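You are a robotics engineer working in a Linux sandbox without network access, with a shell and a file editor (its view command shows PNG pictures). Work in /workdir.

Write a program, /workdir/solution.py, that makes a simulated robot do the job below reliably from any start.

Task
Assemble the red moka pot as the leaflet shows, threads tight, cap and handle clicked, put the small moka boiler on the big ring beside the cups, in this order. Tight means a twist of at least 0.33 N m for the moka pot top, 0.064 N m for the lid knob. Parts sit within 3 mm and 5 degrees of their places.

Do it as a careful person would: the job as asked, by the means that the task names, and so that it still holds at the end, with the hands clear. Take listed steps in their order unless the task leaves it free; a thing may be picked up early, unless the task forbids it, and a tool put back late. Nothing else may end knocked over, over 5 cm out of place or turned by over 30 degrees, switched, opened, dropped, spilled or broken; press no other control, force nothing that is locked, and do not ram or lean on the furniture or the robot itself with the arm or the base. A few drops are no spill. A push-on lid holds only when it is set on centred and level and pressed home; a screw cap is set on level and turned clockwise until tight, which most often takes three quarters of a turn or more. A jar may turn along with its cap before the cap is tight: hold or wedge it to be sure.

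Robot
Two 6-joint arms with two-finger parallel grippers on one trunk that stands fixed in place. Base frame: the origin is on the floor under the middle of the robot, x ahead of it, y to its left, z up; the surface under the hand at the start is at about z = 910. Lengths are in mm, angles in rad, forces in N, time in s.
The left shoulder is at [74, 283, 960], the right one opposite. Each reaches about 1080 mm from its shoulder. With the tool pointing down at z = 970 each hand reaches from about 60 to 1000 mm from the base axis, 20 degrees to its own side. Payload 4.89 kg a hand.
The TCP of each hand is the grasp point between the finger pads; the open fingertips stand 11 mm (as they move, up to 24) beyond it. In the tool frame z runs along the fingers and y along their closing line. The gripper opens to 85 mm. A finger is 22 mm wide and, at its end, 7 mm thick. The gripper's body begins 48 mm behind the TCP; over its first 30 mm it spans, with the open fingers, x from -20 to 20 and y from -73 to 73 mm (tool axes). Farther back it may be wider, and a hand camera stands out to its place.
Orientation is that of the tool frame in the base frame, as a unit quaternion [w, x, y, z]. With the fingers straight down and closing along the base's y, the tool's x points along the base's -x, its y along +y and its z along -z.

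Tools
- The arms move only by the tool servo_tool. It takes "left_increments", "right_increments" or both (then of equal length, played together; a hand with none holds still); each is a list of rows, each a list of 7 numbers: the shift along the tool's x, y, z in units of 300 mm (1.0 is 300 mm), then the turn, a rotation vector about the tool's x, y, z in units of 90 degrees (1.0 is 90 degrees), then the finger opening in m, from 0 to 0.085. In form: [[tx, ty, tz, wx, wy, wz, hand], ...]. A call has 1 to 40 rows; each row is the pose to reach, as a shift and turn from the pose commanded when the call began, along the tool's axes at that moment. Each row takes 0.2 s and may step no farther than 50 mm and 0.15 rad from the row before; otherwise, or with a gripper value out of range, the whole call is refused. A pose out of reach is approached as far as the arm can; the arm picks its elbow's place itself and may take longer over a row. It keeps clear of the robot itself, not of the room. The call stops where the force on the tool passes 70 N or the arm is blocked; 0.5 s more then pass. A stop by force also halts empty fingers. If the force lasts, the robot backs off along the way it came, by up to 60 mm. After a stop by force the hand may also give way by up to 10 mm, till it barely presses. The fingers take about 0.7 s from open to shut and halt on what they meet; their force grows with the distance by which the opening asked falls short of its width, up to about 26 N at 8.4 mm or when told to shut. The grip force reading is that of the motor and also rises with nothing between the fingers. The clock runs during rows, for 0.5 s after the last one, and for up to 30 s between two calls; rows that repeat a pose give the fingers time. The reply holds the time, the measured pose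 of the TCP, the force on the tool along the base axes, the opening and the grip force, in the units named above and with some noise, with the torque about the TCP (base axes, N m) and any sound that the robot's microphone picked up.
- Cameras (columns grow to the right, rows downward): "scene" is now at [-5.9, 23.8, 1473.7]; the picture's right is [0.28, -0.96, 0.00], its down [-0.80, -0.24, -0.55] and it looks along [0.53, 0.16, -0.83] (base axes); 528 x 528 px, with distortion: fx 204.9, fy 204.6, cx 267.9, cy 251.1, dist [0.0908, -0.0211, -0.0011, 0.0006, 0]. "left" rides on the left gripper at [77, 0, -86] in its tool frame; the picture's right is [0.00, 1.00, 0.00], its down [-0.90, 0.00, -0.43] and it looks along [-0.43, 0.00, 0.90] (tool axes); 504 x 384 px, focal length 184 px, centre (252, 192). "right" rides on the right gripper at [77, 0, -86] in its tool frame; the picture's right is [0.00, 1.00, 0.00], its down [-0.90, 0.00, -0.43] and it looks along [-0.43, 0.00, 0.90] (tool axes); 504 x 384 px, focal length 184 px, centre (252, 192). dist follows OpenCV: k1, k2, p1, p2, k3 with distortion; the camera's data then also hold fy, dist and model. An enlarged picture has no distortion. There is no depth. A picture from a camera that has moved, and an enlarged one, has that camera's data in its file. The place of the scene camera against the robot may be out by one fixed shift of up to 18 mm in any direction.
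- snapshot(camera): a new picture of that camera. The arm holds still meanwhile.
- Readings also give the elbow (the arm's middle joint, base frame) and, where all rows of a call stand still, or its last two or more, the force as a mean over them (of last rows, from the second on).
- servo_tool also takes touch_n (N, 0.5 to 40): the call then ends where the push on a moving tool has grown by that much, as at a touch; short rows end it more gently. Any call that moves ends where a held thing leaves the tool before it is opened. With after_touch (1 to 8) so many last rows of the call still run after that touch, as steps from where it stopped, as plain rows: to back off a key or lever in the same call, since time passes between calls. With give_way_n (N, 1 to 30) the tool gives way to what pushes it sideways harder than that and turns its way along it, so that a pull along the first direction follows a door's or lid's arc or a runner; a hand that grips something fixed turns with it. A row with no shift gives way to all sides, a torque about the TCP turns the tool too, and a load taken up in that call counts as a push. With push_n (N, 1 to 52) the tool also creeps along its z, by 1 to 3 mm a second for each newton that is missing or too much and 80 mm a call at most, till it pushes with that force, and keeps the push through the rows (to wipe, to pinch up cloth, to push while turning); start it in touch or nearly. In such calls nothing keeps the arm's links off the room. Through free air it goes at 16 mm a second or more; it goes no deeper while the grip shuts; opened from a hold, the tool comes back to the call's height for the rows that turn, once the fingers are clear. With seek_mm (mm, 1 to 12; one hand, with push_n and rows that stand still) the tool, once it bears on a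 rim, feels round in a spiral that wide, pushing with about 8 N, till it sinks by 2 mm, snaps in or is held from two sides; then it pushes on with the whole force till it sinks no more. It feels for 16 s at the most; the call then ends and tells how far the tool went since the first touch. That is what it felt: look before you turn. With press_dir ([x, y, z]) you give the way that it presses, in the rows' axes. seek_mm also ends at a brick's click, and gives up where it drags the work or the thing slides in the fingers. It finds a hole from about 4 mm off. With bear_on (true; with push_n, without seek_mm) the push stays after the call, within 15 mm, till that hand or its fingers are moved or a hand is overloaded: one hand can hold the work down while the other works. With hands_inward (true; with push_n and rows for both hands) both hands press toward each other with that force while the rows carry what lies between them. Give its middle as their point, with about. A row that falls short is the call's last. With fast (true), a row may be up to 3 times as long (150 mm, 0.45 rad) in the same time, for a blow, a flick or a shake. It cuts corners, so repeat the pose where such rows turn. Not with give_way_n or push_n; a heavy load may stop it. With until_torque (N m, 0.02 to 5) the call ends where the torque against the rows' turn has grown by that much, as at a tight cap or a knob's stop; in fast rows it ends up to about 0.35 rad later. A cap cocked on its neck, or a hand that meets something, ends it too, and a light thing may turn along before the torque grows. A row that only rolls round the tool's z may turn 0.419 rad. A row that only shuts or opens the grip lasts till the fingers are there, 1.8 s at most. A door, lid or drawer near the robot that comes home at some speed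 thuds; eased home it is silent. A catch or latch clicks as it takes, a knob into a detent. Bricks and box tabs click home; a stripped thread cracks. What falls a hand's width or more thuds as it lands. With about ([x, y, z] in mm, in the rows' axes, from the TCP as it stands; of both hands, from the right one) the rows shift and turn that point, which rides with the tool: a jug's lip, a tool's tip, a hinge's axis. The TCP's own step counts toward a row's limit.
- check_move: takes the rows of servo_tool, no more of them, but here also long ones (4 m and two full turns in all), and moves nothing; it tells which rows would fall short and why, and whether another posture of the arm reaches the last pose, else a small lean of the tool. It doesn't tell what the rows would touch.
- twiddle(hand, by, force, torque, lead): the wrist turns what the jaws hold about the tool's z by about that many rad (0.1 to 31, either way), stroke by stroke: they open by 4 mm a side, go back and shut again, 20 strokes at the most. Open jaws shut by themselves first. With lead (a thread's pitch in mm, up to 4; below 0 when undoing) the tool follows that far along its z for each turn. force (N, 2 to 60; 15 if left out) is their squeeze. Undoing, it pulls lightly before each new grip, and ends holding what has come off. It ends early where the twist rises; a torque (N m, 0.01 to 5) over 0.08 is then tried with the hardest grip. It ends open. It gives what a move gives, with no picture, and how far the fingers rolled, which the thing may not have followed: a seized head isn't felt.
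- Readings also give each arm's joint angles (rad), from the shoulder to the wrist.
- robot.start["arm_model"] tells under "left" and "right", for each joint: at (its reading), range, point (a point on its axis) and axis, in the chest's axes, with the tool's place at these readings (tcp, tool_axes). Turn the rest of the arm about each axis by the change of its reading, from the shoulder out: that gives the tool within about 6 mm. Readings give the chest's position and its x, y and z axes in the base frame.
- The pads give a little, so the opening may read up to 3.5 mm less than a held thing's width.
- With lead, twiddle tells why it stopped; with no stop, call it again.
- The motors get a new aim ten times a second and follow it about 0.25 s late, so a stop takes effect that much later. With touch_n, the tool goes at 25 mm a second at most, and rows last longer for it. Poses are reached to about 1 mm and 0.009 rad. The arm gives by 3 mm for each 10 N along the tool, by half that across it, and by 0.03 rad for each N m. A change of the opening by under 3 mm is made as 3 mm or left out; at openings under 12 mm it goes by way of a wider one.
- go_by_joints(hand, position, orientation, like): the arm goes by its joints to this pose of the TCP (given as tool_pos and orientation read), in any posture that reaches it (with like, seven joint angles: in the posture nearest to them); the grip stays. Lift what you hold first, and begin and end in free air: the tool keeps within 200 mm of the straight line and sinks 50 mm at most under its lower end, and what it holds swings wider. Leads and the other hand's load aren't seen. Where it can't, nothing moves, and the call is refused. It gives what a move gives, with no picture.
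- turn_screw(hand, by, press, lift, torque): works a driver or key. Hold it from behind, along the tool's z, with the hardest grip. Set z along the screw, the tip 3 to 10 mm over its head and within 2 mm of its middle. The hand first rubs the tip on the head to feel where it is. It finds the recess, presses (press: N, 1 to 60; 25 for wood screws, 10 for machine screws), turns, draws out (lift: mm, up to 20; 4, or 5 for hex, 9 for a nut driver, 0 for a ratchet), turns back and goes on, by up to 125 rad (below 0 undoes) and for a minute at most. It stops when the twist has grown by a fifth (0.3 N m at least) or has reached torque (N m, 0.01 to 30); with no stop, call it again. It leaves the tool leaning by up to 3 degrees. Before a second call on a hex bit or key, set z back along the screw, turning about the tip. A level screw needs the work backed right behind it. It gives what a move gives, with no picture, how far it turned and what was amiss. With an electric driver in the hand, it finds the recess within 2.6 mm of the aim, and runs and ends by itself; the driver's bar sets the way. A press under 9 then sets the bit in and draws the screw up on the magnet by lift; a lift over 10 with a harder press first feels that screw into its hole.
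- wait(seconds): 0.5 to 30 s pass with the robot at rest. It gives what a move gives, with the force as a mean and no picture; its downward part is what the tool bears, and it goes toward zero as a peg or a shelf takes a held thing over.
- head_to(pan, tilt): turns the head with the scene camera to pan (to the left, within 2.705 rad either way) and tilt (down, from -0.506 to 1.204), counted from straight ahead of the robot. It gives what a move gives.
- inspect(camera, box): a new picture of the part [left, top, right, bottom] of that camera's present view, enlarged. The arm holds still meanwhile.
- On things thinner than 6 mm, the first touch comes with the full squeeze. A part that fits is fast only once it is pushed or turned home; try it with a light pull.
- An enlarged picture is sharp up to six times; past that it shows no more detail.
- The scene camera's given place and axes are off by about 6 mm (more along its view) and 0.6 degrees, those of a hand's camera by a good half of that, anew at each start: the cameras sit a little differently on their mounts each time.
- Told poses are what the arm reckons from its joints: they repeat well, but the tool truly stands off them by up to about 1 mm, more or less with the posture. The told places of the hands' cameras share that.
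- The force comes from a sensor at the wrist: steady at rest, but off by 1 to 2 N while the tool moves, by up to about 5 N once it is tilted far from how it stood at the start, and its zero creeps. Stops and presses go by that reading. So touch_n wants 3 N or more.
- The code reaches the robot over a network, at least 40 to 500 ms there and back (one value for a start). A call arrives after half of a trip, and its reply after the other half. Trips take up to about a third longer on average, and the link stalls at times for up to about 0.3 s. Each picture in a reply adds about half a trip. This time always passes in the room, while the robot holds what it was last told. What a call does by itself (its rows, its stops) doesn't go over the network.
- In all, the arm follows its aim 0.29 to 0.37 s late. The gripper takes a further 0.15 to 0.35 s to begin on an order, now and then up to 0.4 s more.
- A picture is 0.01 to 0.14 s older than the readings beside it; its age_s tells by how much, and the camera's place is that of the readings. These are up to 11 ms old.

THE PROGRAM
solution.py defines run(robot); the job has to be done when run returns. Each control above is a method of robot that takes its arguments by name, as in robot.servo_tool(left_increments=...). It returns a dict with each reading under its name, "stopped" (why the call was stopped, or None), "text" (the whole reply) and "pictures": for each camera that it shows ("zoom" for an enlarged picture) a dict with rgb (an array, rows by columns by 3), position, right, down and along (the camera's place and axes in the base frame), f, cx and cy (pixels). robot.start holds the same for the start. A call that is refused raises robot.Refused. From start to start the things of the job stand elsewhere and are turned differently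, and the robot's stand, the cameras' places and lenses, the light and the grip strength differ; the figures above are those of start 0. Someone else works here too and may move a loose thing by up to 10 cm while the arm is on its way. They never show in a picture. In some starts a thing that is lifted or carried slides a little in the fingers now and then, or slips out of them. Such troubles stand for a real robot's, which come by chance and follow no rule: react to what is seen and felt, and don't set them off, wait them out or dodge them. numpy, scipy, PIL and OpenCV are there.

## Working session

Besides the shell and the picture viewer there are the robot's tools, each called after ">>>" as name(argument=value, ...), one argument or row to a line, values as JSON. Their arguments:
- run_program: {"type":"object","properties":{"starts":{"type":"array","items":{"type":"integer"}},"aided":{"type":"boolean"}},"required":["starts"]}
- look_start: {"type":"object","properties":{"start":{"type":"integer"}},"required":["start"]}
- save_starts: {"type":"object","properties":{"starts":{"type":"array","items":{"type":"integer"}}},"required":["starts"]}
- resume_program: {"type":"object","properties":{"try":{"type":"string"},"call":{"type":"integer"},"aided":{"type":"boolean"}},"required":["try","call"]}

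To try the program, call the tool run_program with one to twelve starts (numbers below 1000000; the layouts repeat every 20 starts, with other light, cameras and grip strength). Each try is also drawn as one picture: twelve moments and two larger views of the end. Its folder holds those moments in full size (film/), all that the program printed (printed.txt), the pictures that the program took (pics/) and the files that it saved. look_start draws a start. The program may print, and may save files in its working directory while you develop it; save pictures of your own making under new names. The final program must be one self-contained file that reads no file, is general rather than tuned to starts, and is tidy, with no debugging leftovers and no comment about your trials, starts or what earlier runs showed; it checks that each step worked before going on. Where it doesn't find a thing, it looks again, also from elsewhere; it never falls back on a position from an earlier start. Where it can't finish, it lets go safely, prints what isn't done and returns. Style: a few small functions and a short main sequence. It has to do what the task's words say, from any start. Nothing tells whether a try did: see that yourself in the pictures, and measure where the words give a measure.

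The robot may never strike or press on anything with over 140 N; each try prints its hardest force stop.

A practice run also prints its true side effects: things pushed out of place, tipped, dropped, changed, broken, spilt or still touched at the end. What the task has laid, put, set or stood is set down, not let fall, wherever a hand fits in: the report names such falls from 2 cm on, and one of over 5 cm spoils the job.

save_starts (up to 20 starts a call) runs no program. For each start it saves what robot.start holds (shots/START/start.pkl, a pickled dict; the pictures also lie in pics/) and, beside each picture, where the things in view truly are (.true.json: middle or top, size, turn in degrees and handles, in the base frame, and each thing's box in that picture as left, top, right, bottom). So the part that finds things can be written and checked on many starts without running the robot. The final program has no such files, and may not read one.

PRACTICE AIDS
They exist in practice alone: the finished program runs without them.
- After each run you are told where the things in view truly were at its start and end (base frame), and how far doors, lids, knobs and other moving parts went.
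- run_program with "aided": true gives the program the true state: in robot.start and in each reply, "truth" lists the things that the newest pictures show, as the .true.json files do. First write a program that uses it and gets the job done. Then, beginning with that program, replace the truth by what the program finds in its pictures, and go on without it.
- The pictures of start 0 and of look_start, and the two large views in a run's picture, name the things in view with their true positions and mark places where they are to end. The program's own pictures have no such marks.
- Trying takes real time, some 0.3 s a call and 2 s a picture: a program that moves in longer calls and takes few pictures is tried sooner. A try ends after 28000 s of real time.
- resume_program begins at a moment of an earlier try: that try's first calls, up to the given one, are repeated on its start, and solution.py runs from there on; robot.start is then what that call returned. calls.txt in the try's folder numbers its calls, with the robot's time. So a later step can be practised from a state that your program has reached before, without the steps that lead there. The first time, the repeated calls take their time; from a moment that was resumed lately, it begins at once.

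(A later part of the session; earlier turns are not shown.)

```bash
cd /workdir && ls && wc -l fin/*.py && cat fin/h_job.py
```

```text
cal.pkl
cal1.py
cal2.py
cal3.py
col1.py
det1.py
det2.py
dev_collect.py
dev_common.py
dev_log.py
dev_slip.py
dev_x1.py
devlib.py
ds.py
ed.py
fin
fin_031
fin_037
fin_038
fin_040
fin_042
fin_047
fit1.py
fit2.py
fl1.py
mk.sh
mk2.sh
mont.py
o1.txt
o2.txt
off.py
ortho.py
pics
prof.py
prof2.py
rs.sh
runs
rz.py
shots
solution.py
src
start0
t_abs.py
t_c.py
t_cl.py
t_close.py
t_col.py
t_col2.py
t_cov.py
t_cup.py
t_det.py
t_edge.py
t_f.py
t_ho.py
t_hob.py
t_last.py
t_leaf.py
t_loc.py
t_lost.py
t_map.py
t_off.py
t_plan.py
t_prof.py
t_ring.py
t_s.py
t_vp.py
t_yaw.py
t_yaw2.py
tr.sh
trace.txt
truths.py
   90 fin/a_geometry.py
   99 fin/b_shapes.py
  289 fin/c_vision.py
  126 fin/d_parts.py
   84 fin/e_scene.py
  318 fin/f_arm.py
  149 fin/g_search.py
  467 fin/h_job.py
 1622 total


# ---------------------------------------------------------------- the job

ATTEMPTS = 14
LEANS = np.arange(-15, 16) * 0.175


def tool_at(pose, hold, width):
    """The tool's pose for a hold on a thing that lies at pose."""
    return (pose @ hold).back(finger_reach(width))


class Job:
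    def __init__(self, robot):
        self.scene = Scene()
        self.things = self.scene.things
        self.arms = self.left, self.right = [Arm(robot, side, self.scene) for side in ("left", "right")]
        self.built, self.pot, self.ring = [BOILER], BOILER, None
        self.attempt, self.random, self.zero = 0, np.random.default_rng(0), 0.0

    def other(self, arm):
        return self.right if arm is self.left else self.left

    def holder(self):
        return next((arm for arm in self.arms if arm.load), None)

    def arm_for(self, point):
        """The arm that is at work, unless point is well on the other one's side; the other arm gets out of the way."""
        arm = self.holder() or min(self.arms, key=lambda arm: length((point - arm.base)[:2]) + 150 * arm.parked())
        self.other(arm).park()
        return arm

    def persist(self, step, *args):
        """Repeats a step until it has worked, whatever kept it from working before."""
        for self.attempt in range(ATTEMPTS):
            try:
                for arm in sorted(self.arms, key=lambda arm: bool(arm.load)) if self.attempt else ():
                    arm.withdraw()
                return step(*args)
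            except Exception as trouble:
                problem = str(trouble)
                print(f"Trouble: {problem}")
        raise Trouble(problem)

    # ---- looking

    def look_over(self, calibrating=False):
        """Wide views of the whole counter from both hands."""
        views = []
        for arm in self.right, self.left:
            self.other(arm).park()
            pictures, shift = [], self.random.uniform(-30, 30, 3) * (1, 1, 0) * min(self.attempt, 1)
            for *place, tilt, yaw in SURVEY[arm.side]:
                arm.travel(arm.within_reach(Pose(place + shift, pointing(X * tilt - Z, yaw))))
                pictures.append(arm.picture(WIDE_BOX))
            if calibrating:
                arm.mount, arm.white = calibrate(pictures), counter_colour(pictures)
            views += [View(picture, arm.mount, arm.white) for picture in pictures]
        return views

    def look_round(self, place):
        """Wide views of the counter round a place."""
        arm, views = self.arm_for(place), []
        for shift in circle(4) * 70:
            tool = arm.within_reach(Pose(shift + (place[0] + 30, place[1], COUNTER + 240), DOWN))
            arm.travel(arm.within_reach(tool + Z * max(0, self.scene.overlap(self.scene.ceiling(), arm.laden(tool)))))
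            views.append(View(arm.picture(WIDE_BOX), arm.mount, arm.white))
        return views

    def survey(self):
        """Maps the counter and finds the leaflet, the parts, the cups and the ring."""
        for arm in self.arms:
            arm.move(arm.aim + Z * max(0, 1280 - arm.tool.p[2]))
        views = self.look_over(calibrating=True)
        self.scene.map_surfaces(views)
        self.things[LEAFLET] = find_leaflet(views)
        find(self.scene, [*PARTS, *CUPS], views)
        self.ring = find_ring(views, [self.things[cup] for cup in CUPS if cup in self.things])
        for part in PARTS:
            if part not in self.things:
                self.see_on_counter(part, views, AREA)

    def see_on_counter(self, thing, views, area):
        """Looks closely at the places where wide views may show the thing; books it and tells if it is there."""
        fits = []
        for pose in candidates(self.scene, thing, views, area, by_colour=self.attempt % 3 < 2)[:4 + self.attempt]:
            middle = pose(thing.shape.middle)
            if best(fits)[1] < CLEAR and (arm := self.arm_for(middle)).viewpoints(middle):
                close = arm.look_twice(middle, thing.shape.size + 50)
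                pose, score = fit_among(thing, close, pose, thing.any_tilts(), [fit_thing(thing, close, pose)])
                fits.append((pose, score * self.scene.vacant(thing, pose)))
        return self.book(thing, *best(fits), SURE if self.attempt < 4 else SEEN)

    def see_on_pot(self, part, askew=False):
        """Looks for the part in its seat, or also askew on the pot; books it and tells if it is there."""
        seat = self.seat(part)
        views = self.arm_for(seat.p).look_twice(seat(part.shape.middle * (1, 1, 0) + Z * 0.8 * part.shape.height),
                                                part.shape.size + (70 if askew else 35))
        return self.book(part, *fit_on_pot(part, self.built, views, seat, askew), SURE if askew else SEEN)

    def book(self, thing, pose, score, least):
        if score > least:
            self.things[thing] = pose
        elif thing in self.things:
            self.scene.lose(thing)
        return score > least

    def look_for(self, thing):
        """Searches for a lost thing: on the pot, round its last place, then everywhere."""
        place = self.scene.last_seen.get(thing)
        if place is not None:
            if thing is not self.pot and length((place - self.place_of(self.pot).p)[:2]) < 120:
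                if self.see_on_pot(thing, askew=True):
                    return True
                self.see_pot(self.arm_for(place), self.things[self.pot](Z * max(50, thing.entered - 5)))
            area = [(max(low, middle - 160), middle + 160) for middle, (low, _) in zip(place, AREA)]
            if self.see_on_counter(thing, self.look_round(place), area):
                return True
        return self.see_on_counter(thing, self.look_over(), AREA)

    def place_of(self, thing):
        if thing not in self.things and not self.look_for(thing):
            raise Trouble(f"the {thing.name} is not to be seen")
        return self.things[thing]

    def locate(self, thing, views, fitter=fit_anyhow):
        """Books the thing where close views show it, if the newest of them still does."""
        pose, score = fitter(thing, views, self.things[thing])
        newest = Outline(thing.shape, views[-1:], pose).score(np.zeros((1, 3)), 0.5)[0]
        if not self.book(thing, pose, min(score, newest + 0.06), SEEN):
            raise Trouble(f"the {thing.name} is not where it was seen")
        return pose

    def see_pot(self, arm, point):
        self.other(arm).park()
        views = arm.look_twice(point, 110, arm.upright() if arm.load else DOWN)
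        self.locate(self.pot, views)
        return views

    def check_hold(self, arm):
        """Measures how the held thing lies in the hand; the handle shows too little while held by its bar."""
        thing, pose, score = arm.load[0], arm.held(), 0
        if not arm.holds_bar():
            pose, score = fit_in_hand(thing, arm.look(pose(thing.shape.middle), thing.shape.size + 24), pose, arm.tool)
        if score > SEEN:
            arm.load = thing, arm.tool.inverse() @ pose
        elif arm.opening < arm.asked + 1:
            raise arm.dropped()

    def hover(self, arm, pose, height):
        """Carries the held thing to height above pose; gives the tool's pose that brings it to pose."""
        thing, inside = arm.load
        if thing is self.pot:
            arm.ferry(pose @ inside.inverse() + Z * (height + 2), thing.lift + 4 * self.attempt)
        else:
            arm.travel(pose @ inside.inverse() + Z * (height + 5))
        self.check_hold(arm)
        if length(turn_vector(inside.R.T @ arm.load[1].R)) > 0.15:
            raise Trouble(f"the {thing.name} has turned in the fingers")
        tool = pose @ arm.load[1].inverse()
        arm.settle(tool + Z * height)
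        return tool

    # ---- taking and setting down

    def grasps(self, thing, arm, goal):
        """Options (penalty, tool pose, hold) for taking the thing, at best so that it can go straight to goal."""
        for hold, lean in itertools.product(thing.holds, LEANS):
            hold = hold @ Pose(R=turn(Y * lean)) @ Pose(Z * min(2.5, 5 * abs(lean)))
            tool = tool_at(self.things[thing], hold, thing.width)
            if tool.axis[2] < -0.6 and (slant := abs(tool.R[2, 1])) < 0.7:
                direct = abs(lean) <= thing.lean and (goal is None or any(
                    arm.reaches(tool_at(goal @ spin, hold, thing.width) + Z * 40) for spin in SPINS[::2]))
                penalty = 10 * abs(lean) + 40 * (not direct) + 200 * max(0, slant - 0.4)
                yield penalty + self.attempt * self.random.random(), tool, hold

    def plan(self, thing, goal, arms):
        """The arm, the tool's pose and the hold for taking the thing; the first of arms is preferred."""
        self.place_of(thing)
        plans = [(*arm.choose(self.grasps(thing, arm, goal), min(85, thing.width + 12), [thing]), arm) for arm in arms]
        _, tool, hold, arm = min(plans, key=lambda plan: plan[0] - 6 * (plan[3] is arms[0]))
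        if tool is None:
            self.scene.lose(thing)
            raise Trouble(f"the {thing.name} is out of reach")
        return arm, tool, hold

    def take(self, thing, goal, arm, R):
        """Looks at the thing with the tool turned to R, and picks it up."""
        self.other(arm).park()
        arm.asked, size = min(85, thing.width + 12), 1.25 * thing.shape.size + 20
        views = arm.look_twice(self.things[thing](thing.shape.middle), size, R)
        pose = self.locate(thing, views)
        _, tool, hold = self.plan(thing, goal, [arm])
        arm.travel(tool.back(HOVER))
        pose = self.locate(thing, views + [arm.look(pose(thing.shape.middle), size)], fit_thing)
        tool = tool_at(pose, hold, thing.width)
        lift = self.scene.overlap(self.scene.heights([thing], 0), tool(hand_points(thing.width))) + 0.7
        arm.close_on(tool + Z * lift * (0 < lift < 8), thing.width, thing.squeeze, HOVER - 8)
        inside = arm.tool.inverse() @ self.things.pop(thing)
        arm.load = thing, inside + Y * -inside(hold.p)[1]
        arm.move(arm.aim + Z * thing.lift, 5)
        self.check_hold(arm)
        if self.scene.overlap(self.scene.heights(), arm.held()(thing.shape.corners)) > 30:
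            arm.move(arm.aim.back(70), 10)  # out from under what overhangs it, the way the hand came in

    def set_down(self, arm, place):
        """Puts what the arm holds down at place, as nearly the usual way up as the hand can."""
        (thing, inside), options = arm.load, []
        for spin, tilt, most in itertools.product(SPINS, {thing.rests[0], -thing.rests[0]}, (0.4, 0.6, 0.8, 1.0)):
            tool = spin @ Pose(R=turn(X * tilt)) @ inside.inverse()
            rest = max(0, math.pi - tool.tilt - most)
            tool = Pose(place, turn(unit(np.cross(tool.axis, -Z)) * rest)) @ tool
            options.append((25 * rest, tool + Z * (place[2] - (tool @ inside)(thing.shape.corners)[:, 2].min()), spin))
        tool = arm.choose(options, arm.asked)[1]
        if tool is None:
            raise Trouble(f"{place.round()} is out of reach")
        self.hover(arm, tool @ inside, thing.lift)
        arm.put_down()

    def set_aside(self, arm):
        """Puts what the arm holds down on a free spot, where it may tip into another pose."""
        thing = arm.load[0]
        self.set_down(arm, self.scene.free_spot(arm.held().p * (1, 0.8, 1)))
        self.scene.lose(thing)

    # ---- assembling

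    def seat(self, part):
        return self.place_of(self.pot).upright() @ part.seat

    def seated(self, part, slack):
        """Whether the part is booked at its seat, or at most slack above it."""
        off = self.place_of(part).p - self.seat(part).p
        return self.things[part].tilt < 0.06 and length(off[:2]) < 8 and off[2] < slack

    def measure_seat(self, part, arm):
        """The part's seat as the arm sees it, from the part that is to take it."""
        views = self.see_pot(arm, self.place_of(self.pot)(part.seat.p * (0.5, 0.5, 0) + Z * max(50, part.entered - 5)))
        host = fit(among(part.host, self.built), views, self.seat(part.host), (1, 1, 0, 0, 0, 0.03 * part.host.keyed),
                   blur=1)[0]
        return host @ part.host.seat.inverse() @ part.seat

    def put_in(self, arm, part, seat):
        """Lowers the held part into its seat, feeling round for it if it lands on a rim, and lets go."""
        self.other(arm).park()
        tools = [(seat @ spin @ arm.load[1].inverse(), spin) for spin in (SPINS[:1] if part is HANDLE else SPINS)]
        _, tool, spin = arm.choose([(length(turn_vector(DOWN @ tool.R)), tool, spin) for tool, spin in tools
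                                    if math.pi - tool.tilt < part.lean + 0.15], arm.asked, [self.pot])
        if tool is None:
            self.set_aside(arm)
            raise Trouble(f"the {part.name} has to be taken anew")
        entry = part.entered - part.seat.p[2]
        clear = max(entry + 25, 72 - part.seat.p[2])
        tool = self.hover(arm, seat @ spin, clear)
        self.scene.snapped = False
        past_rim = seat.R[:, 0] * 3 * (part is HANDLE)
        if arm.feel(past_rim + Z * (entry + 9 - clear), slow=0):
            raise Trouble(f"the {part.name} lands on something")
        for nudge in NUDGES:
            arm.settle(tool + nudge + Z * (entry + 9), 8)
            if not arm.feel(Z * -(entry + 13), slow=40) or arm.held().p[2] - seat.p[2] < part.loose - 3.3:
                raise Trouble(f"the {part.name} does not meet its seat")
            if arm.held().p[2] - seat.p[2] < entry:
                return arm.release(arm.opening + 7)
            arm.move(arm.aim + Z * 6)
        raise Trouble(f"the {part.name} does not go in")

    def offer(self, giver, taker):
        """Holds the handle out beside the pot and gives the hold by which the taker can bring it to its seat."""
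        R, inside, options = pointing((Y - Z) * giver.mirror, math.pi / 2 * giver.mirror[1]), giver.load[1], []
        holds = [hold for hold in SOCKET_HOLDS if taker.reaches(tool_at(self.seat(HANDLE), hold, SOCKET_WIDTH))]
        for place in self.place_of(self.pot).p + 140 * (Z + circle(12)):
            tool = Pose(place, R) @ Pose(-inside.p)
            cost, _, hold = taker.choose([(k, tool_at(tool @ inside, hold, SOCKET_WIDTH), hold)
                                          for k, hold in enumerate(holds)], SOCKET_WIDTH + 14)
            options.append((cost + 5 * self.scene.cluttered(place) + 0.02 * length(tool.p - giver.tool.p), tool, hold))
        _, tool, hold = giver.choose(options, giver.asked)
        if hold is None:
            self.set_aside(giver)
            raise Trouble("the handle cannot be handed over")
        giver.travel(tool)
        self.check_hold(giver)
        return hold

    def hand_over(self, giver):
        """The handle lies flat: one hand offers it, and the other takes it by its socket."""
        taker = self.other(giver)
        taker.park()
        hold, offered, views = self.offer(giver, taker), giver.held(), []
        tool = tool_at(offered, hold, SOCKET_WIDTH)
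        taker.travel(tool.back(130), SOCKET_WIDTH + 14)
        for shift, size in ((-50, -30, -70), 110), ((-10, 40, -70), 110), ((0, 0, -35), 85):
            taker.settle(tool @ Pose(shift), 45)
            views.append(taker.look(offered((10, 0, -5)), size))
        pose, score = fit_offered(views, offered, giver.tool)
        if score > FAINT:
            giver.load = HANDLE, giver.tool.inverse() @ pose
        if score <= FAINT or length(turn_vector(offered.R.T @ pose.R)) > 0.3:
            taker.move(tool.back(130))
            taker.park()
            self.set_aside(giver)
            raise Trouble("the handle has turned in the fingers")
        taker.close_on(tool_at(pose, hold, SOCKET_WIDTH), SOCKET_WIDTH, SOCKET_WIDTH, 22)
        inside = taker.tool.inverse() @ pose
        giver.load, taker.load = None, (HANDLE, inside + Y * -inside(hold.p)[1])
        giver.grip(HANDLE.width + 12)
        giver.move(giver.aim.back(90), 20)
        giver.park()
        self.check_hold(taker)

    def bring(self, part):
        """Looks at the part's seat, picks the part up and puts it in."""
        seat = None
        if not self.holder():
            goal, arms = (None, self.arms[::-1]) if part is HANDLE else (self.seat(part), self.arms)
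            arm, tool, _ = self.plan(part, goal, arms)
            if length((self.things[part].p - self.seat(BOILER).p)[:2]) > 45:
                seat = self.measure_seat(part, self.other(arm) if part is HANDLE else arm)
            self.take(part, goal, arm, tool.R)
        if self.holder().holds_bar():
            self.hand_over(self.holder())
        self.put_in(self.holder(), part, seat or self.measure_seat(part, self.holder()))

    def click(self, arm, part):
        """Presses on the part with the closed fingers, harder and harder until it snaps."""
        tool = Pose(self.things[part].upright()(PRESS_POINTS[part]), arm.upright()).back(finger_reach(0))
        arm.travel(tool.back(25), 0)
        arm.settle(tool.back(8))
        if not arm.feel(Z * -14, slow=14):
            raise Trouble(f"the {part.name} is not there to be pressed")
        for push in 16, 22, 28, 34, 40:
            arm.play([arm.aim] * 4, push_n=push)
            if self.scene.snapped:
                break
        arm.ease()
        arm.move(arm.aim + Z * 30)

    def regrip(self, arm, part):
        """Takes the seated part from straight above, with the last joint wound back as far as it goes."""
        holds = across(62) if part is TOP else part.holds
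        tools = [tool_at(self.things[part].upright(), hold, part.width) for hold in holds]
        tool = max(filter(arm.reaches, tools), key=lambda tool: arm.posture(tool)[0], default=None)
        if tool is None:
            raise Trouble(f"the {part.name} is out of reach")
        arm.travel(Pose(tool.back(32).p, arm.upright()), part.width + 10)
        angle = arm.posture(arm.aim)[0] - arm.posture(tool)[0]
        arm.roll(angle, int(abs(angle) / 0.4) + 1)
        arm.settle(tool.back(26))
        self.zero = arm.torque[2]
        if arm.feel(Z * -26):
            raise Trouble(f"the fingers land on the {part.name}")
        if part is TOP:
            arm.grip(72)
            arm.feel(Z * -45, 5, slow=15)
        arm.grip(part.width - part.squeeze - 4)
        if not -5 < arm.opening - part.width < 8:
            arm.grip(part.width + 10)
            raise Trouble(f"the fingers do not close on the {part.name}")
        arm.load = part, arm.tool.inverse() @ self.things.pop(part).upright()

    def screw(self, arm, part, push, stroke, tight, strokes):
        """Turns the part, pressed down so that the rest holds still, until the twist twice comes to tight."""
        firm = 0
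        for _ in range(strokes):
            if arm.load and arm.posture(arm.tool)[0] < stroke - ROLL_LIMIT:
                arm.release(part.width + 10)
            if not arm.load:
                self.regrip(arm, part)
            arm.roll(stroke, 5, push_n=push)
            firm = firm + 1 if arm.torque[2] - self.zero > tight else 0
            if firm == 2:
                return True
        return False

    def face_robot(self, arm):
        """Turns the pot, held by its top, so that the post faces the robot."""
        arm.ease()
        post = arm.held().R[:, 0]
        angles = math.pi - math.atan2(post[1], post[0]) + np.array([0, 0.2, -0.2])
        tools = [Pose(arm.aim.p, turn(Z * angle) @ arm.aim.R) for angle in angles]
        arm.move(next(filter(arm.reaches, tools), arm.aim))

    def tighten(self, arm, part):
        try:
            if part is KNOB:
                return self.screw(arm, part, 10, 0.7, 0.08, 40)
            self.screw(arm, part, 8, 0.7, 0.11, 17)
            tight = self.screw(arm, part, 46, 0.1, 0.42, 8) or self.screw(arm, part, 52, 0.1, 0.4, 8)
            self.face_robot(arm)
            return tight
        finally:
            if arm.load:
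                self.things[self.pot] += (arm.held().p - self.seat(part).p) * (1, 1, 0)
                arm.release(part.width + 10)

    def fasten(self, part):
        """Clicks or screws a seated part home."""
        arm, slack = self.arm_for(self.things[part].p), 1.6
        if part in PRESS_POINTS:
            self.click(arm, part)
            slack = 3 if self.scene.snapped else 0.5
        elif not self.tighten(arm, part):
            raise Trouble(f"the {part.name} does not get tight")
        if not (self.see_on_pot(part) and self.seated(part, slack)):
            raise Trouble(f"the {part.name} is not home")

    def install(self, part):
        """One step of the leaflet."""
        if self.holder() or not self.seated(part, part.loose + 1.6):
            self.bring(part)
        if not (self.see_on_pot(part) and self.seated(part, part.loose + 1.6)):
            raise Trouble(f"the {part.name} does not sit right")
        if part.loose:
            self.fasten(part)
        pose, pot = self.things.pop(part), self.things.pop(self.pot)
        self.built.append(part)
        self.pot = assembly(self.built)
        self.things[self.pot] = pose @ part.seat.inverse() if part is TOP else pot

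    def measure_ring(self, arm):
        self.other(arm).park()
        if arm.viewpoints(self.ring.p):
            ring, score = fit(RING, arm.look_twice(self.ring.p, 260), self.ring, (2, 2, 0.5, 0, 0, 0))
            self.ring = ring if score > SURE else self.ring

    def on_ring(self):
        pose = self.place_of(self.pot)
        return length((pose(LID.seat.p) - self.ring.p)[:2]) < 2.5 and pose.tilt < 0.05

    def carry(self):
        """Stands the pot in the middle of the ring."""
        arm = self.holder() or self.right
        if not arm.load and not self.on_ring():
            arm, tool, _ = self.plan(self.pot, self.ring, self.arms[::-1])
            self.measure_ring(arm)
            self.take(self.pot, self.ring, arm, tool.R)
        if arm.load:
            self.set_down(arm, self.ring.p)
        self.see_pot(arm, self.things[self.pot](Z * 110))
        if not self.on_ring():
            raise Trouble("the pot is not in the middle of the ring")

    def clear_hands(self):
        """Sets down whatever is still held and moves both hands away."""
        if self.holder():
            self.set_aside(self.holder())
        for arm in sorted(self.arms, key=lambda arm: -arm.tool.p[2]):
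            arm.park()


def run(robot):
    job = Job(robot)
    steps = [("finding the parts", job.survey),
             *((f"fitting the {part.name}", job.install, part) for part in PARTS[1:]),
             ("standing the pot on the ring", job.carry)]
    try:
        while steps:
            job.persist(*steps[0][1:])
            del steps[0]
        print("The moka pot is assembled and stands on the ring.")
    except Trouble:
        print("Not done:", ", ".join(step[0] for step in steps))
    try:
        job.persist(job.clear_hands)
    except Trouble:
        print("Not done: clearing the hands")
```

```bash
cd /workdir && cat fin/f_arm.py fin/g_search.py
```

```text
# ---------------------------------------------------------------- the arms

CAMERA = Pose([77, 0, -86], turn(Y * -0.443) @ np.c_[Y, -X, Z])
FOCAL, IMAGE = 184.4, np.array([504, 384])
WIDE_BOX = [110, 0, 394, 216]   # the part of a hand camera's view that the fingers leave free
WRIST = 242     # behind the TCP
ROLL_LIMIT = 2.98
PAN_LIMIT = -0.92   # farther outward, the shoulder's housing swings out to the counter's edge
HOVER = 50


def hand_points(opening):
    """Points on the outside of the gripper and its camera, in the tool frame."""
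    end, half = finger_reach(max(0, opening - 12)), opening / 2
    finger = np.array([(11, half, end), (11, half + 7, end), (11, half + 13.5, end - 7), (14, half + 18, end - 37),
                       (20, 63 + opening / 8.5, -48), (20, 0, -48)])
    finger = np.concatenate([np.linspace(a, b, 4) for a, b in zip(finger, finger[1:])])
    return np.concatenate([*(finger * (x, y, 1) for x in (-1, 0, 1) for y in (-1, 1)),
                           list(itertools.product((-58, 45, 75, 107), (-25, 0, 25), (-76, -120))),
                           *(55 * circle(8) - Z * z for z in (110, 200))])


class Arm:
    def __init__(self, robot, side, scene):
        self.robot, self.side, self.scene = robot, side, scene
        self.mirror = np.array([1, 1 if side == "right" else -1, 1])
        self.base = np.array([60, -420, 960]) * self.mirror
        self.home = Pose((520, -640, 1300) if side == "right" else (420, 560, 1300), DOWN)
        self.other_shoulder = np.array([170, 293]) * self.mirror[:2]
        self.mount, self.white = np.zeros(6), 0.0
        self.load = None    # the part in the hand, and its pose in the tool frame
        self.free_force = 0.0
        self.read(robot.start)
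        self.aim, self.asked = self.tool, min(85, self.opening)     # what the arm was last told

    def read(self, reply):
        w, x, y, z = reply[self.side + "_orientation"]
        self.tool = Pose(reply[self.side + "_tool_pos"], Rotation.from_quat([x, y, z, w]).as_matrix())
        self.force, self.torque = (np.array(reply[f"{self.side}_ft_{name}"]) for name in ("force", "torque"))
        self.opening = reply[self.side + "_opening"]

    def call(self, control, **arguments):
        try:
            reply = control(**arguments)
        except self.robot.Refused as refusal:
            raise Trouble(str(refusal)) from None
        self.scene.snapped |= bool(re.search("heard:.*(snap|click)", reply["text"]))
        return reply

    def held(self):
        return self.tool @ self.load[1]

    def holds_bar(self):
        """Whether the hand has the handle by its bar, not by its socket."""
        return self.load[0] is HANDLE and abs(self.load[1].R[1, 0]) > 0.7

    # ---- reach and room

    def posture(self, tool):
        """Last joint's angle, which falls while tightening, and points along the arm; None if out of reach."""
        z, x = tool.axis * self.mirror, tool.R[:, 0] * self.mirror
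        wrist = (tool.p - self.base) * self.mirror - WRIST * z
        if length(wrist[:2]) < 220:
            return None
        pan = math.atan2(wrist[1], wrist[0]) - math.asin(134 / length(wrist[:2]))
        ahead, aside = turn(Z * pan).T[:2]
        link = unit(np.cross(z, aside))
        end = wrist - 100 * link - 134 * aside
        if pan < PAN_LIMIT or not 200 < length(end) < 806:
            return None
        bend = math.acos((length(end) ** 2 + 425 ** 2 - 392 ** 2) / (2 * 425 * length(end)))
        elbow = 425 * turn(aside * -bend) @ unit(end)
        points = np.concatenate([np.linspace(elbow, end, 7), [wrist - 100 * link, wrist]])
        roll = math.atan2(-x @ np.cross(z, link), -x @ link) * -self.mirror[1]
        return roll, points * self.mirror + self.base

    def reaches(self, tool):
        posture = self.posture(tool)
        return bool(posture) and abs(posture[0]) < ROLL_LIMIT and length(tool.p[:2] - self.other_shoulder) > 260

    def within_reach(self, tool):
        """The pose, or the nearest one at its height that the arm reaches."""
        outward = (tool.p - self.base) * (1, 1, 0)
        for shift in range(0, 300, 10):
            moved = tool + shift * (unit(unit(outward) + X) if length(outward) < 550 else -unit(outward))
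            if self.posture(moved):
                return moved
        raise Trouble(f"the {self.side} arm cannot reach {tool.p.round()}")

    def body(self, tool, opening):
        """Points on the hand and on the underside of the arm."""
        links = self.posture(self.within_reach(tool))[1]
        flanks = (links[:, None] + 50 * circle(6) - 30 * Z).reshape(-1, 3)
        return np.r_[tool(hand_points(opening)), links - 55 * Z, flanks]

    def laden(self, tool):
        """The same, with what the hand holds."""
        load = (tool @ self.load[1])(self.load[0].shape.corners) if self.load else np.zeros((0, 3))
        return np.r_[self.body(tool, self.asked), load]

    def choose(self, options, opening, without=()):
        """Of options (penalty, tool pose, ...), the one in reach that leaves the hand most room, with its cost."""
        tight, wide = self.scene.heights(without), self.scene.heights(without, 12)

        def cost(penalty, tool):
            points = self.body(tool, opening)
            return (penalty + 3 * max(0, self.scene.overlap(tight, points) + 1) + 2 * self.scene.crowding(points)
                    + 0.2 * np.clip(self.scene.overlap(wide, points), 0, 15)
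                    + 0.1 * length(turn_vector(self.tool.R.T @ tool.R)))

        return min(((cost(penalty, tool), tool, *rest) for penalty, tool, *rest in options
                    if self.reaches(tool) and self.reaches(tool.back(HOVER))),
                   key=lambda option: option[0], default=(math.inf, None, None))

    # ---- moves

    def play(self, poses, **options):
        """One call through the poses; tells whether a touch or a torque that options ask for ended it."""
        rows = [[*(step.p / 300), *(turn_vector(step.R) / (math.pi / 2)), self.asked / 1000]
                for step in (self.aim.inverse() @ pose for pose in poses)]
        reply = self.call(self.robot.servo_tool, **{self.side + "_increments": rows}, **options)
        self.read(reply)
        self.reckon(poses[-1])
        stopped = reply["stopped"]
        if stopped and "left the tool" in stopped:
            raise self.dropped()
        if stopped and not options:
            raise Trouble(stopped)
        return bool(stopped)

    def reckon(self, goal):
        """Rows count from the commanded pose; the tool stands within about 1 mm of it unless it was held up."""
        off = goal.inverse() @ self.tool
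        shift, twist = (np.where(abs(error) > limit, error, error * gain)
                        for error, limit, gain in ((off.p, 1.6, 0.3), (turn_vector(off.R), 0.02, 0.1)))
        self.aim = goal @ Pose(shift, turn(twist))

    def unload(self):
        """Books what the hand held as lying where it is now."""
        thing = self.load[0]
        self.scene.things[thing], self.load = self.held(), None
        return thing

    def dropped(self):
        if self.load:
            self.scene.lose(self.unload())
        return Trouble("the thing has slipped out of the fingers")

    def path(self, start, goal, step):
        """Poses along a straight line, turning the way round that the last joint allows."""
        vector = turn_vector(start.R.T @ goal.R)

        def at(t, spin=0.0):
            return Pose(start.p + (goal.p - start.p) * t, start.R @ turn(vector * t) @ turn(Z * spin * t))

        rolls = np.unwrap([posture[0] for t in np.linspace(0, 1, 12) if (posture := self.posture(at(t)))] or [0])
        spin = math.copysign(math.tau, rolls[-1]) if abs(rolls[-1]) > math.pi else 0.0
        angle = length(vector + spin * Z) + (length(vector[:2]) / 2 if spin else 0)
        count = max(1, math.ceil(length(goal.p - start.p) / step), math.ceil(angle / 0.14))
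        return [at((k + 1) / count, spin) for k in range(count)]

    def follow(self, stations, step=48, **options):
        poses = [pose for start, goal in zip([self.aim, *stations], stations) for pose in self.path(start, goal, step)]
        poses += [] if options else stations[-1:]
        return any(self.play(poses[k:k + 30], **options) for k in range(0, len(poses), 30))

    def move(self, goal, step=45, **options):
        return self.follow([goal], step, **options)

    def settle(self, goal, step=20):
        """Goes to goal as closely as the joints allow."""
        for _ in range(4):
            self.move(goal, step)
            if length(self.tool.p - goal.p) < 1 and length(turn_vector(self.tool.R.T @ goal.R)) < 0.012:
                return
        if length(self.tool.p - goal.p) > 2.5:
            raise Trouble(f"the {self.side} arm does not get to {goal.p.round()}")

    def feel(self, way, touch=4, slow=8):
        """Goes straight by way, creeping for the last slow mm, unless it touches something; tells if it did."""
        end, self.free_force = self.aim + way, self.force[2]
        if length(way) > slow + 2 and self.move(end + unit(way) * -slow, 5, touch_n=touch):
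            return True
        return self.move(end, 2, touch_n=touch)

    def roll(self, angle, count, **options):
        """Turns clockwise on the spot, in count steps."""
        self.play([self.aim @ Pose(R=turn(Z * angle * (k + 1) / count)) for k in range(count)], **options)

    def ease(self):
        """Takes the push off what the hand bears on."""
        for _ in range(4):
            if (push := self.force[2] - self.free_force) > 4:
                self.move(self.aim + Z * 0.35 * push, 5)

    def grip(self, opening):
        self.asked = min(85, max(0, opening))
        self.play([self.aim])

    def close_on(self, tool, width, squeeze, approach):
        """Comes in along the fingers from approach mm back, and grips."""
        self.settle(tool.back(approach))
        if self.feel(tool.p - self.aim.p):
            if length(tool.p - self.tool.p) > 3:
                raise Trouble("the fingers land on something")
            self.move(self.aim.back(1.5))
        self.grip(width - squeeze)
        if abs(self.opening - width + 0.5) > 4.5:
            self.grip(width + 12)
            raise Trouble("the fingers do not close on the thing as they should")

    def release(self, opening):
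        """Lets go of what stands on something, and draws the fingers out."""
        self.ease()
        pose, thing = self.held(), self.unload()
        self.grip(opening)
        depth = ((self.tool(Z * finger_reach(self.opening)) - pose(thing.shape.corners)) @ self.tool.axis).max()
        self.move(self.aim.back(max(depth, 0) + 15), 15)

    def put_down(self):
        """Lowers the held thing onto what is just below it, and lets go."""
        thing = self.load[0]
        if not self.feel(Z * -45, slow=45):
            raise Trouble(f"the {thing.name} finds no ground")
        self.release(thing.width + 10)

    def withdraw(self):
        """Backs out of whatever the hand was at."""
        if self.tool.p[2] < 1130:
            self.move(self.within_reach(self.aim + Z * 2 * self.load[0].lift if self.load else self.aim.back(45)), 15)

    def upright(self):
        """The tool's orientation, pointing straight down."""
        return swing(self.aim.axis, -Z) @ self.aim.R

    def route(self, goal, bow, heights):
        """The cost and the stations of a way to goal that is bowed sideways and rises over what stands there."""
        line, aside = [self.aim, *self.path(self.aim, goal, 35)], bow * np.cross(Z, unit(goal.p - self.aim.p))
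        steps = np.arange(len(line))
        poses = [self.within_reach(pose + aside * math.sin(math.pi * k / steps[-1])) for k, pose in enumerate(line)]
        needs = np.array([self.scene.overlap(heights, self.laden(pose)) for pose in poses])
        rises = (needs - 28 * (abs(steps[:, None] - steps) - 1).clip(0)).max(1).clip(0)
        cost = rises.sum() + abs(bow) + 15 * self.scene.cluttered([pose.p for pose in poses]).sum()
        return cost, [self.within_reach(pose + Z * rise) for pose, rise in zip(poses, rises)]

    def travel(self, goal, opening=None):
        """Goes to goal, clear of everything that stands on the way; with a load, round it rather than over it."""
        heights = self.scene.ceiling(bool(self.load))
        bows = (0, 50, -50, 90, -90) if self.load and length((goal.p - self.aim.p)[:2]) > 150 else (0,)
        first, *stations = min((self.route(goal, bow, heights) for bow in bows), key=lambda route: route[0])[1]
        if length(first.p - self.aim.p) > 3:
            self.move(first)
        self.asked = self.asked if opening is None else min(85, opening)
        stations += [stations[-1], goal] if length(stations[-1].p - goal.p) > 0.1 else []
        self.follow(stations, 20 if self.load else 48)

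    def ferry(self, goal, height):
        """Carries a tall load slowly and so low that it would land upright; puts it down if it bumps or sags."""
        loaded = self.force[2]
        for station in self.route(goal, 0, self.scene.heights(margin=18) + height)[1]:
            if self.move(station, 5, touch_n=5) or self.force[2] > loaded + 3:
                self.put_down()
                raise Trouble("the load has touched something on the way")

    def parked(self):
        return length(self.tool.p - self.home.p) < 10

    def park(self):
        if not self.parked():
            self.travel(self.home)

    # ---- looks

    def picture(self, box):
        return self.call(self.robot.inspect, camera=self.side, box=[float(edge) for edge in box])["pictures"]["zoom"]

    def view(self, picture):
        return View(picture, self.mount, self.white, (self.tool, self.opening))

    def look(self, point, size):
        """An enlarged view, size mm high, round point."""
        x, y, depth = (self.tool @ CAMERA).inverse()(point)
        half = np.clip(size * FOCAL / depth / IMAGE[1], 1 / 6, 0.9) * IMAGE / 2
        centre = np.clip(IMAGE / 2 + FOCAL * np.array([x, y]) / depth, half, IMAGE - half)
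        return self.view(self.picture([*(centre - half), *(centre + half)]))

    def sightlines(self, point, R):
        """Free poses with orientation R from which the camera sees point, each with its ray and a cost."""
        heights, others = self.scene.ceiling(), self.scene.heights(self.scene.things_at(point), 0)
        for x, y in itertools.product((-0.12, -0.45, 0.2), (-0.45, 0, 0.45)):
            ray = R @ unit((x, y, 1))
            hidden = np.clip(self.scene.overlap(others, point - np.outer(range(25, 150, 5), ray)) / 5 + 1, 0, 3)
            for far in range(190, 390, 25):
                tool = Pose(point - ray * far - R @ CAMERA.p, R)
                if self.reaches(tool) and self.scene.overlap(heights, self.laden(tool)) < 0:
                    yield ray, far * (1 + hidden + abs(x + 0.12) * (2.5 if self.load else 1)), tool
                    break

    def viewpoints(self, point, R=DOWN):
        """Two poses that see point from well apart, if there are any; the tool leans outward from R if need be."""
        outward, lines = unit((point - self.base) * (1, 1, 0)), []
        for lean in 0, 0.3, 0.6:
            if len(lines) < 3:
                lines += self.sightlines(point, swing(-Z, lean * outward - Z) @ R)
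        pair = max(itertools.combinations(lines, 2), default=(),
                   key=lambda pair: length(pair[0][0] - pair[1][0]) / (pair[0][1] + pair[1][1]))
        return sorted((tool for *_, tool in pair), key=lambda tool: length(tool.p - self.tool.p))

    def look_twice(self, point, size, R=DOWN):
        views = []
        for tool in self.viewpoints(point, R):
            self.travel(tool)
            views.append(self.look(point, size))
        if not views:
            raise Trouble(f"the {self.side} arm cannot look at {point.round()}")
        return views


# ---------------------------------------------------------------- finding things

AREA = (260, 940), (-450, 640)
SURVEY = {  # place of the tool, its outward tilt and its yaw
    "left": [(400, 540, 1260, 0, 0), (500, 480, 1230, 0, 0), (650, 490, 1260, 0, 0), (580, 420, 1240, 0, 1.5),
             (420, 460, 1260, 0, 1.5), (620, 300, 1150, -0.4, 0), (480, 300, 1150, 0.4, 0), (540, 250, 1100, 0, -2.2),
             (520, 150, 1230, 0, -1.5), (640, 130, 1230, 0, 0), (450, 130, 1230, 0, 0), (480, -130, 1230, 0, 0)],
    "right": [(420, -400, 1280, 0, 0), (560, -420, 1280, 0, 0), (470, -270, 1240, 0, 0), (520, -100, 1230, 0, 1.5),
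              (540, 50, 1100, 0, 2.2), (480, 50, 1150, 0.4, 0), (580, 30, 1150, -0.4, 0), (520, -50, 1230, 0, -1.5),
              (680, -100, 1230, 0, 0), (765, -60, 1250, 0.3, 0), (780, -250, 1250, 0.3, 0), (700, -300, 1250, 0, 0)]}
NUDGES = np.r_[np.zeros((1, 3)), circle(6)[[0, 3, 1, 4, 2, 5]]]
FAINT, SEEN, SURE, CLEAR = 0.2, 0.28, 0.36, 0.45    # scores of a fit


def best(fits):
    return max(fits, key=lambda entry: entry[1], default=(None, 0))


def turned_to_post(shape, views, pose):
    """The pose, turned about its axis to where the views show the top's post, if that is clearly elsewhere."""
    post = Shape(*(solid for solid in shape.solids if isinstance(solid[0], Block)), hiders=shape.hiders)

    def match(degrees, blur):
        return evidence(post, views, pose @ Pose(R=turn(Z * math.radians(degrees))), blur, 0)

    rough = max(range(0, 360, 6), key=lambda degrees: match(degrees, 1.2) * (1 if degrees else 1.6))
    fine = max(range(rough - 10, rough + 11), key=lambda degrees: match(degrees, 0.4))
    return pose @ Pose(R=turn(Z * math.radians(fine)))


def fit_thing(thing, views, pose, spread=3, tilt=0.15, shape=None, **options):
    """fit, for a thing that may be turned any way about its axis."""
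    shape, spreads = shape or thing.shape, (spread, spread, 3, tilt, tilt)
    pose, score = fit(shape, views, pose, (*spreads, 0.1 * (thing is HANDLE)), **options)
    if thing.keyed and thing is not HANDLE and score > 0.15:
        return fit(shape, views, turned_to_post(shape, views, pose), (*spreads, 0.02), **options)
    return pose, score


def sightings(thing, views, area, tilts, by_colour=True, count=8):
    """Poses at which the views may show the thing, with their scores."""
    levels = (COUNTER + 1, BOARD, BOARD + 8) if thing.shape.height < 8 else (COUNTER + 1, BOARD)
    for tilt in tilts:
        rests = [spin.R @ turn(X * tilt) for spin in (SPINS if math.sin(abs(tilt)) > 0.1 else SPINS[:1])]
        poses = search(thing.shape, views, area, rests, levels, by_colour and thing.colour)
        for pose in itertools.islice(poses, count):
            yield fit_thing(thing, nearest_views(views, pose(thing.shape.corners)), pose, blur=2, fine=0.5, starts=8)


def find_ring(views, cups):
    """The big hob ring that is nearest to the cups."""
    poses = itertools.islice(search(RING, views, ((560, 1050), (-800, 200)), [np.eye(3)], [COUNTER + 2]), 10)
    fits = [fit(RING, nearest_views(views, pose(RING.corners)), pose, (3, 3, 1, 0, 0, 0), blur=2, fine=0.5, starts=8)
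            for pose in poses]
    rings = [(length(pose.p - cup.p), pose) for pose, score in fits if score > SURE for cup in cups]
    distance, ring = min(rings, key=lambda entry: entry[0], default=(math.inf, None))
    if distance > 400:
        raise Trouble("the big ring beside the cups is not to be seen")
    return ring


def find_leaflet(views):
    """The pose of the leaflet's near left corner, from the print on its sloping page."""
    slope = turn(Y * -math.pi / 3)
    page = plane_grid((20, -300), (55, 140), 0, 4) @ slope.T

    def columns(pose):
        facing = [view for view in views if view.eye[1] < -200 and (view.eye - pose.p) @ pose.R @ slope[:, 2] > 60]
        return agreement(facing, pose(page)).mean(0)

    pose = max((Pose((x, -400, COUNTER), turn(Z * yaw)) for x in range(250, 660, 8) for yaw in np.arange(-6, 5) * 0.05),
               key=lambda pose: columns(pose).sum())
    match = columns(pose)
    peak = match.argmax()
    if match[peak] < 0.4:
        raise Trouble("the leaflet is not to be seen")
    return pose @ Pose(Y * page[0, peak + np.cumsum(match[peak:] - 0.4 * match[peak]).argmax()])


def fit_among(thing, views, pose, tilts, fits=()):
    """The fit that the views bear out best, of these and of the thing lying near pose at each of the tilts."""
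    area = [(middle - 32, middle + 32) for middle in pose(thing.shape.middle)[:2]]
    starts = [best(sightings(thing, views, area, [tilt], by_colour=False, count=3))[0] for tilt in tilts]
    fits = [*fits, *(fit_thing(thing, views, start) for start in starts if start)]
    return max(fits, key=lambda entry: evidence(thing.shape, views, entry[0]), default=(pose, 0))


def fit_anyhow(thing, views, pose):
    """Where close views show the thing: at pose, or else near it."""
    first, score = fit_thing(thing, views, pose)
    if score > CLEAR:
        return first, score
    rival = fit_among(thing, views, pose, thing.rests, [fit_thing(thing, views, pose, 8, 0.25, blur=3, starts=64)])
    return rival if rival[1] > score + 0.03 and evidence(thing.shape, views, rival[0]) > evidence(
        thing.shape, views, first) else (first, score)


def fit_in_hand(thing, view, pose, tool):
    """Where a view shows a held thing that may have slid in the fingers."""
    close = fit(thing.shape, [view], pose, (1, 0.5, 1, 0.02, 0.05, 0.02), tool.R, blur=1)
    far = fit(thing.shape, [view], pose, (5, 1, 5, 0.06, 0.25, 0.1), tool.R, starts=64)
    return far if far[1] > close[1] + 0.08 else close


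def fit_offered(views, pose, tool):
    """Where the views show the handle, which may have swivelled between the fingers of the tool that holds it."""
    pivot = tool.back(6 - finger_reach(HANDLE.width))
    starts = [pivot @ Pose(R=turn(Y * angle)) @ pivot.inverse() @ pose for angle in np.arange(-4, 5) * 0.35]
    return best(fit(HANDLE.shape, views, start, (4, 1.5, 4, 0.03, 0.15, 0.03), tool.R) for start in starts)


def fit_on_pot(part, built, views, seat, askew):
    """Where the views show the part on the pot. Rims lower down, or of another colour, are not the part's."""
    shape, middle = among(part, built), seat(part.shape.middle)
    fits = [fit_thing(part, views, seat + Z * part.loose / 2, 2, 0.1, shape)]
    for tilt in 0.4 * NUDGES if askew else ():
        start = Pose(middle + 8 * Z, turn(tilt) @ seat.R) @ Pose(-part.shape.middle)
        pose, score = fit_thing(part, views, start, 8, 0.2, shape, blur=3)
        fits.append((pose, score - 0.04))
    probe, low, high = part.colour
    slack = np.array([9, 9 if part is TOP else 0.08, 9])
    return best((pose, score) for pose, score in fits if pose(part.shape.middle)[2] > middle[2] - 2.2
                and coloured(views, pose([probe]), low - slack, high + slack)[0])


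def find(scene, things, views):
    """Books the things that lie the usual way up; where several fit one place, the best fit takes it."""
    seen = {}
    for thing in things:
        scene.things.pop(thing, None)
        if thing.shape not in seen:
            seen[thing.shape] = [*sightings(thing, views, AREA, thing.rests[:1])]
    found = [(score, thing, pose) for thing in things for pose, score in seen[thing.shape]]
    for score, thing, pose in sorted(found, key=lambda entry: -entry[0]):
        if score > SEEN and thing not in scene.things and scene.vacant(thing, pose):
            scene.things[thing] = pose


def candidates(scene, thing, views, area, by_colour):
    """Separate free places at which a lost thing may lie, the likeliest first."""
    found = [(score - 0.08 * scene.cluttered(pose(thing.shape.middle)), pose)
             for pose, score in sightings(thing, views, area, thing.rests, by_colour, 30) if scene.vacant(thing, pose)]
    poses = []
    for merit, pose in sorted(found, key=lambda entry: -entry[0]):
        if merit > 0.15 and all(length(pose(thing.shape.middle) - other(thing.shape.middle)) > 20 for other in poses):
            poses.append(pose)
    return poses
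```

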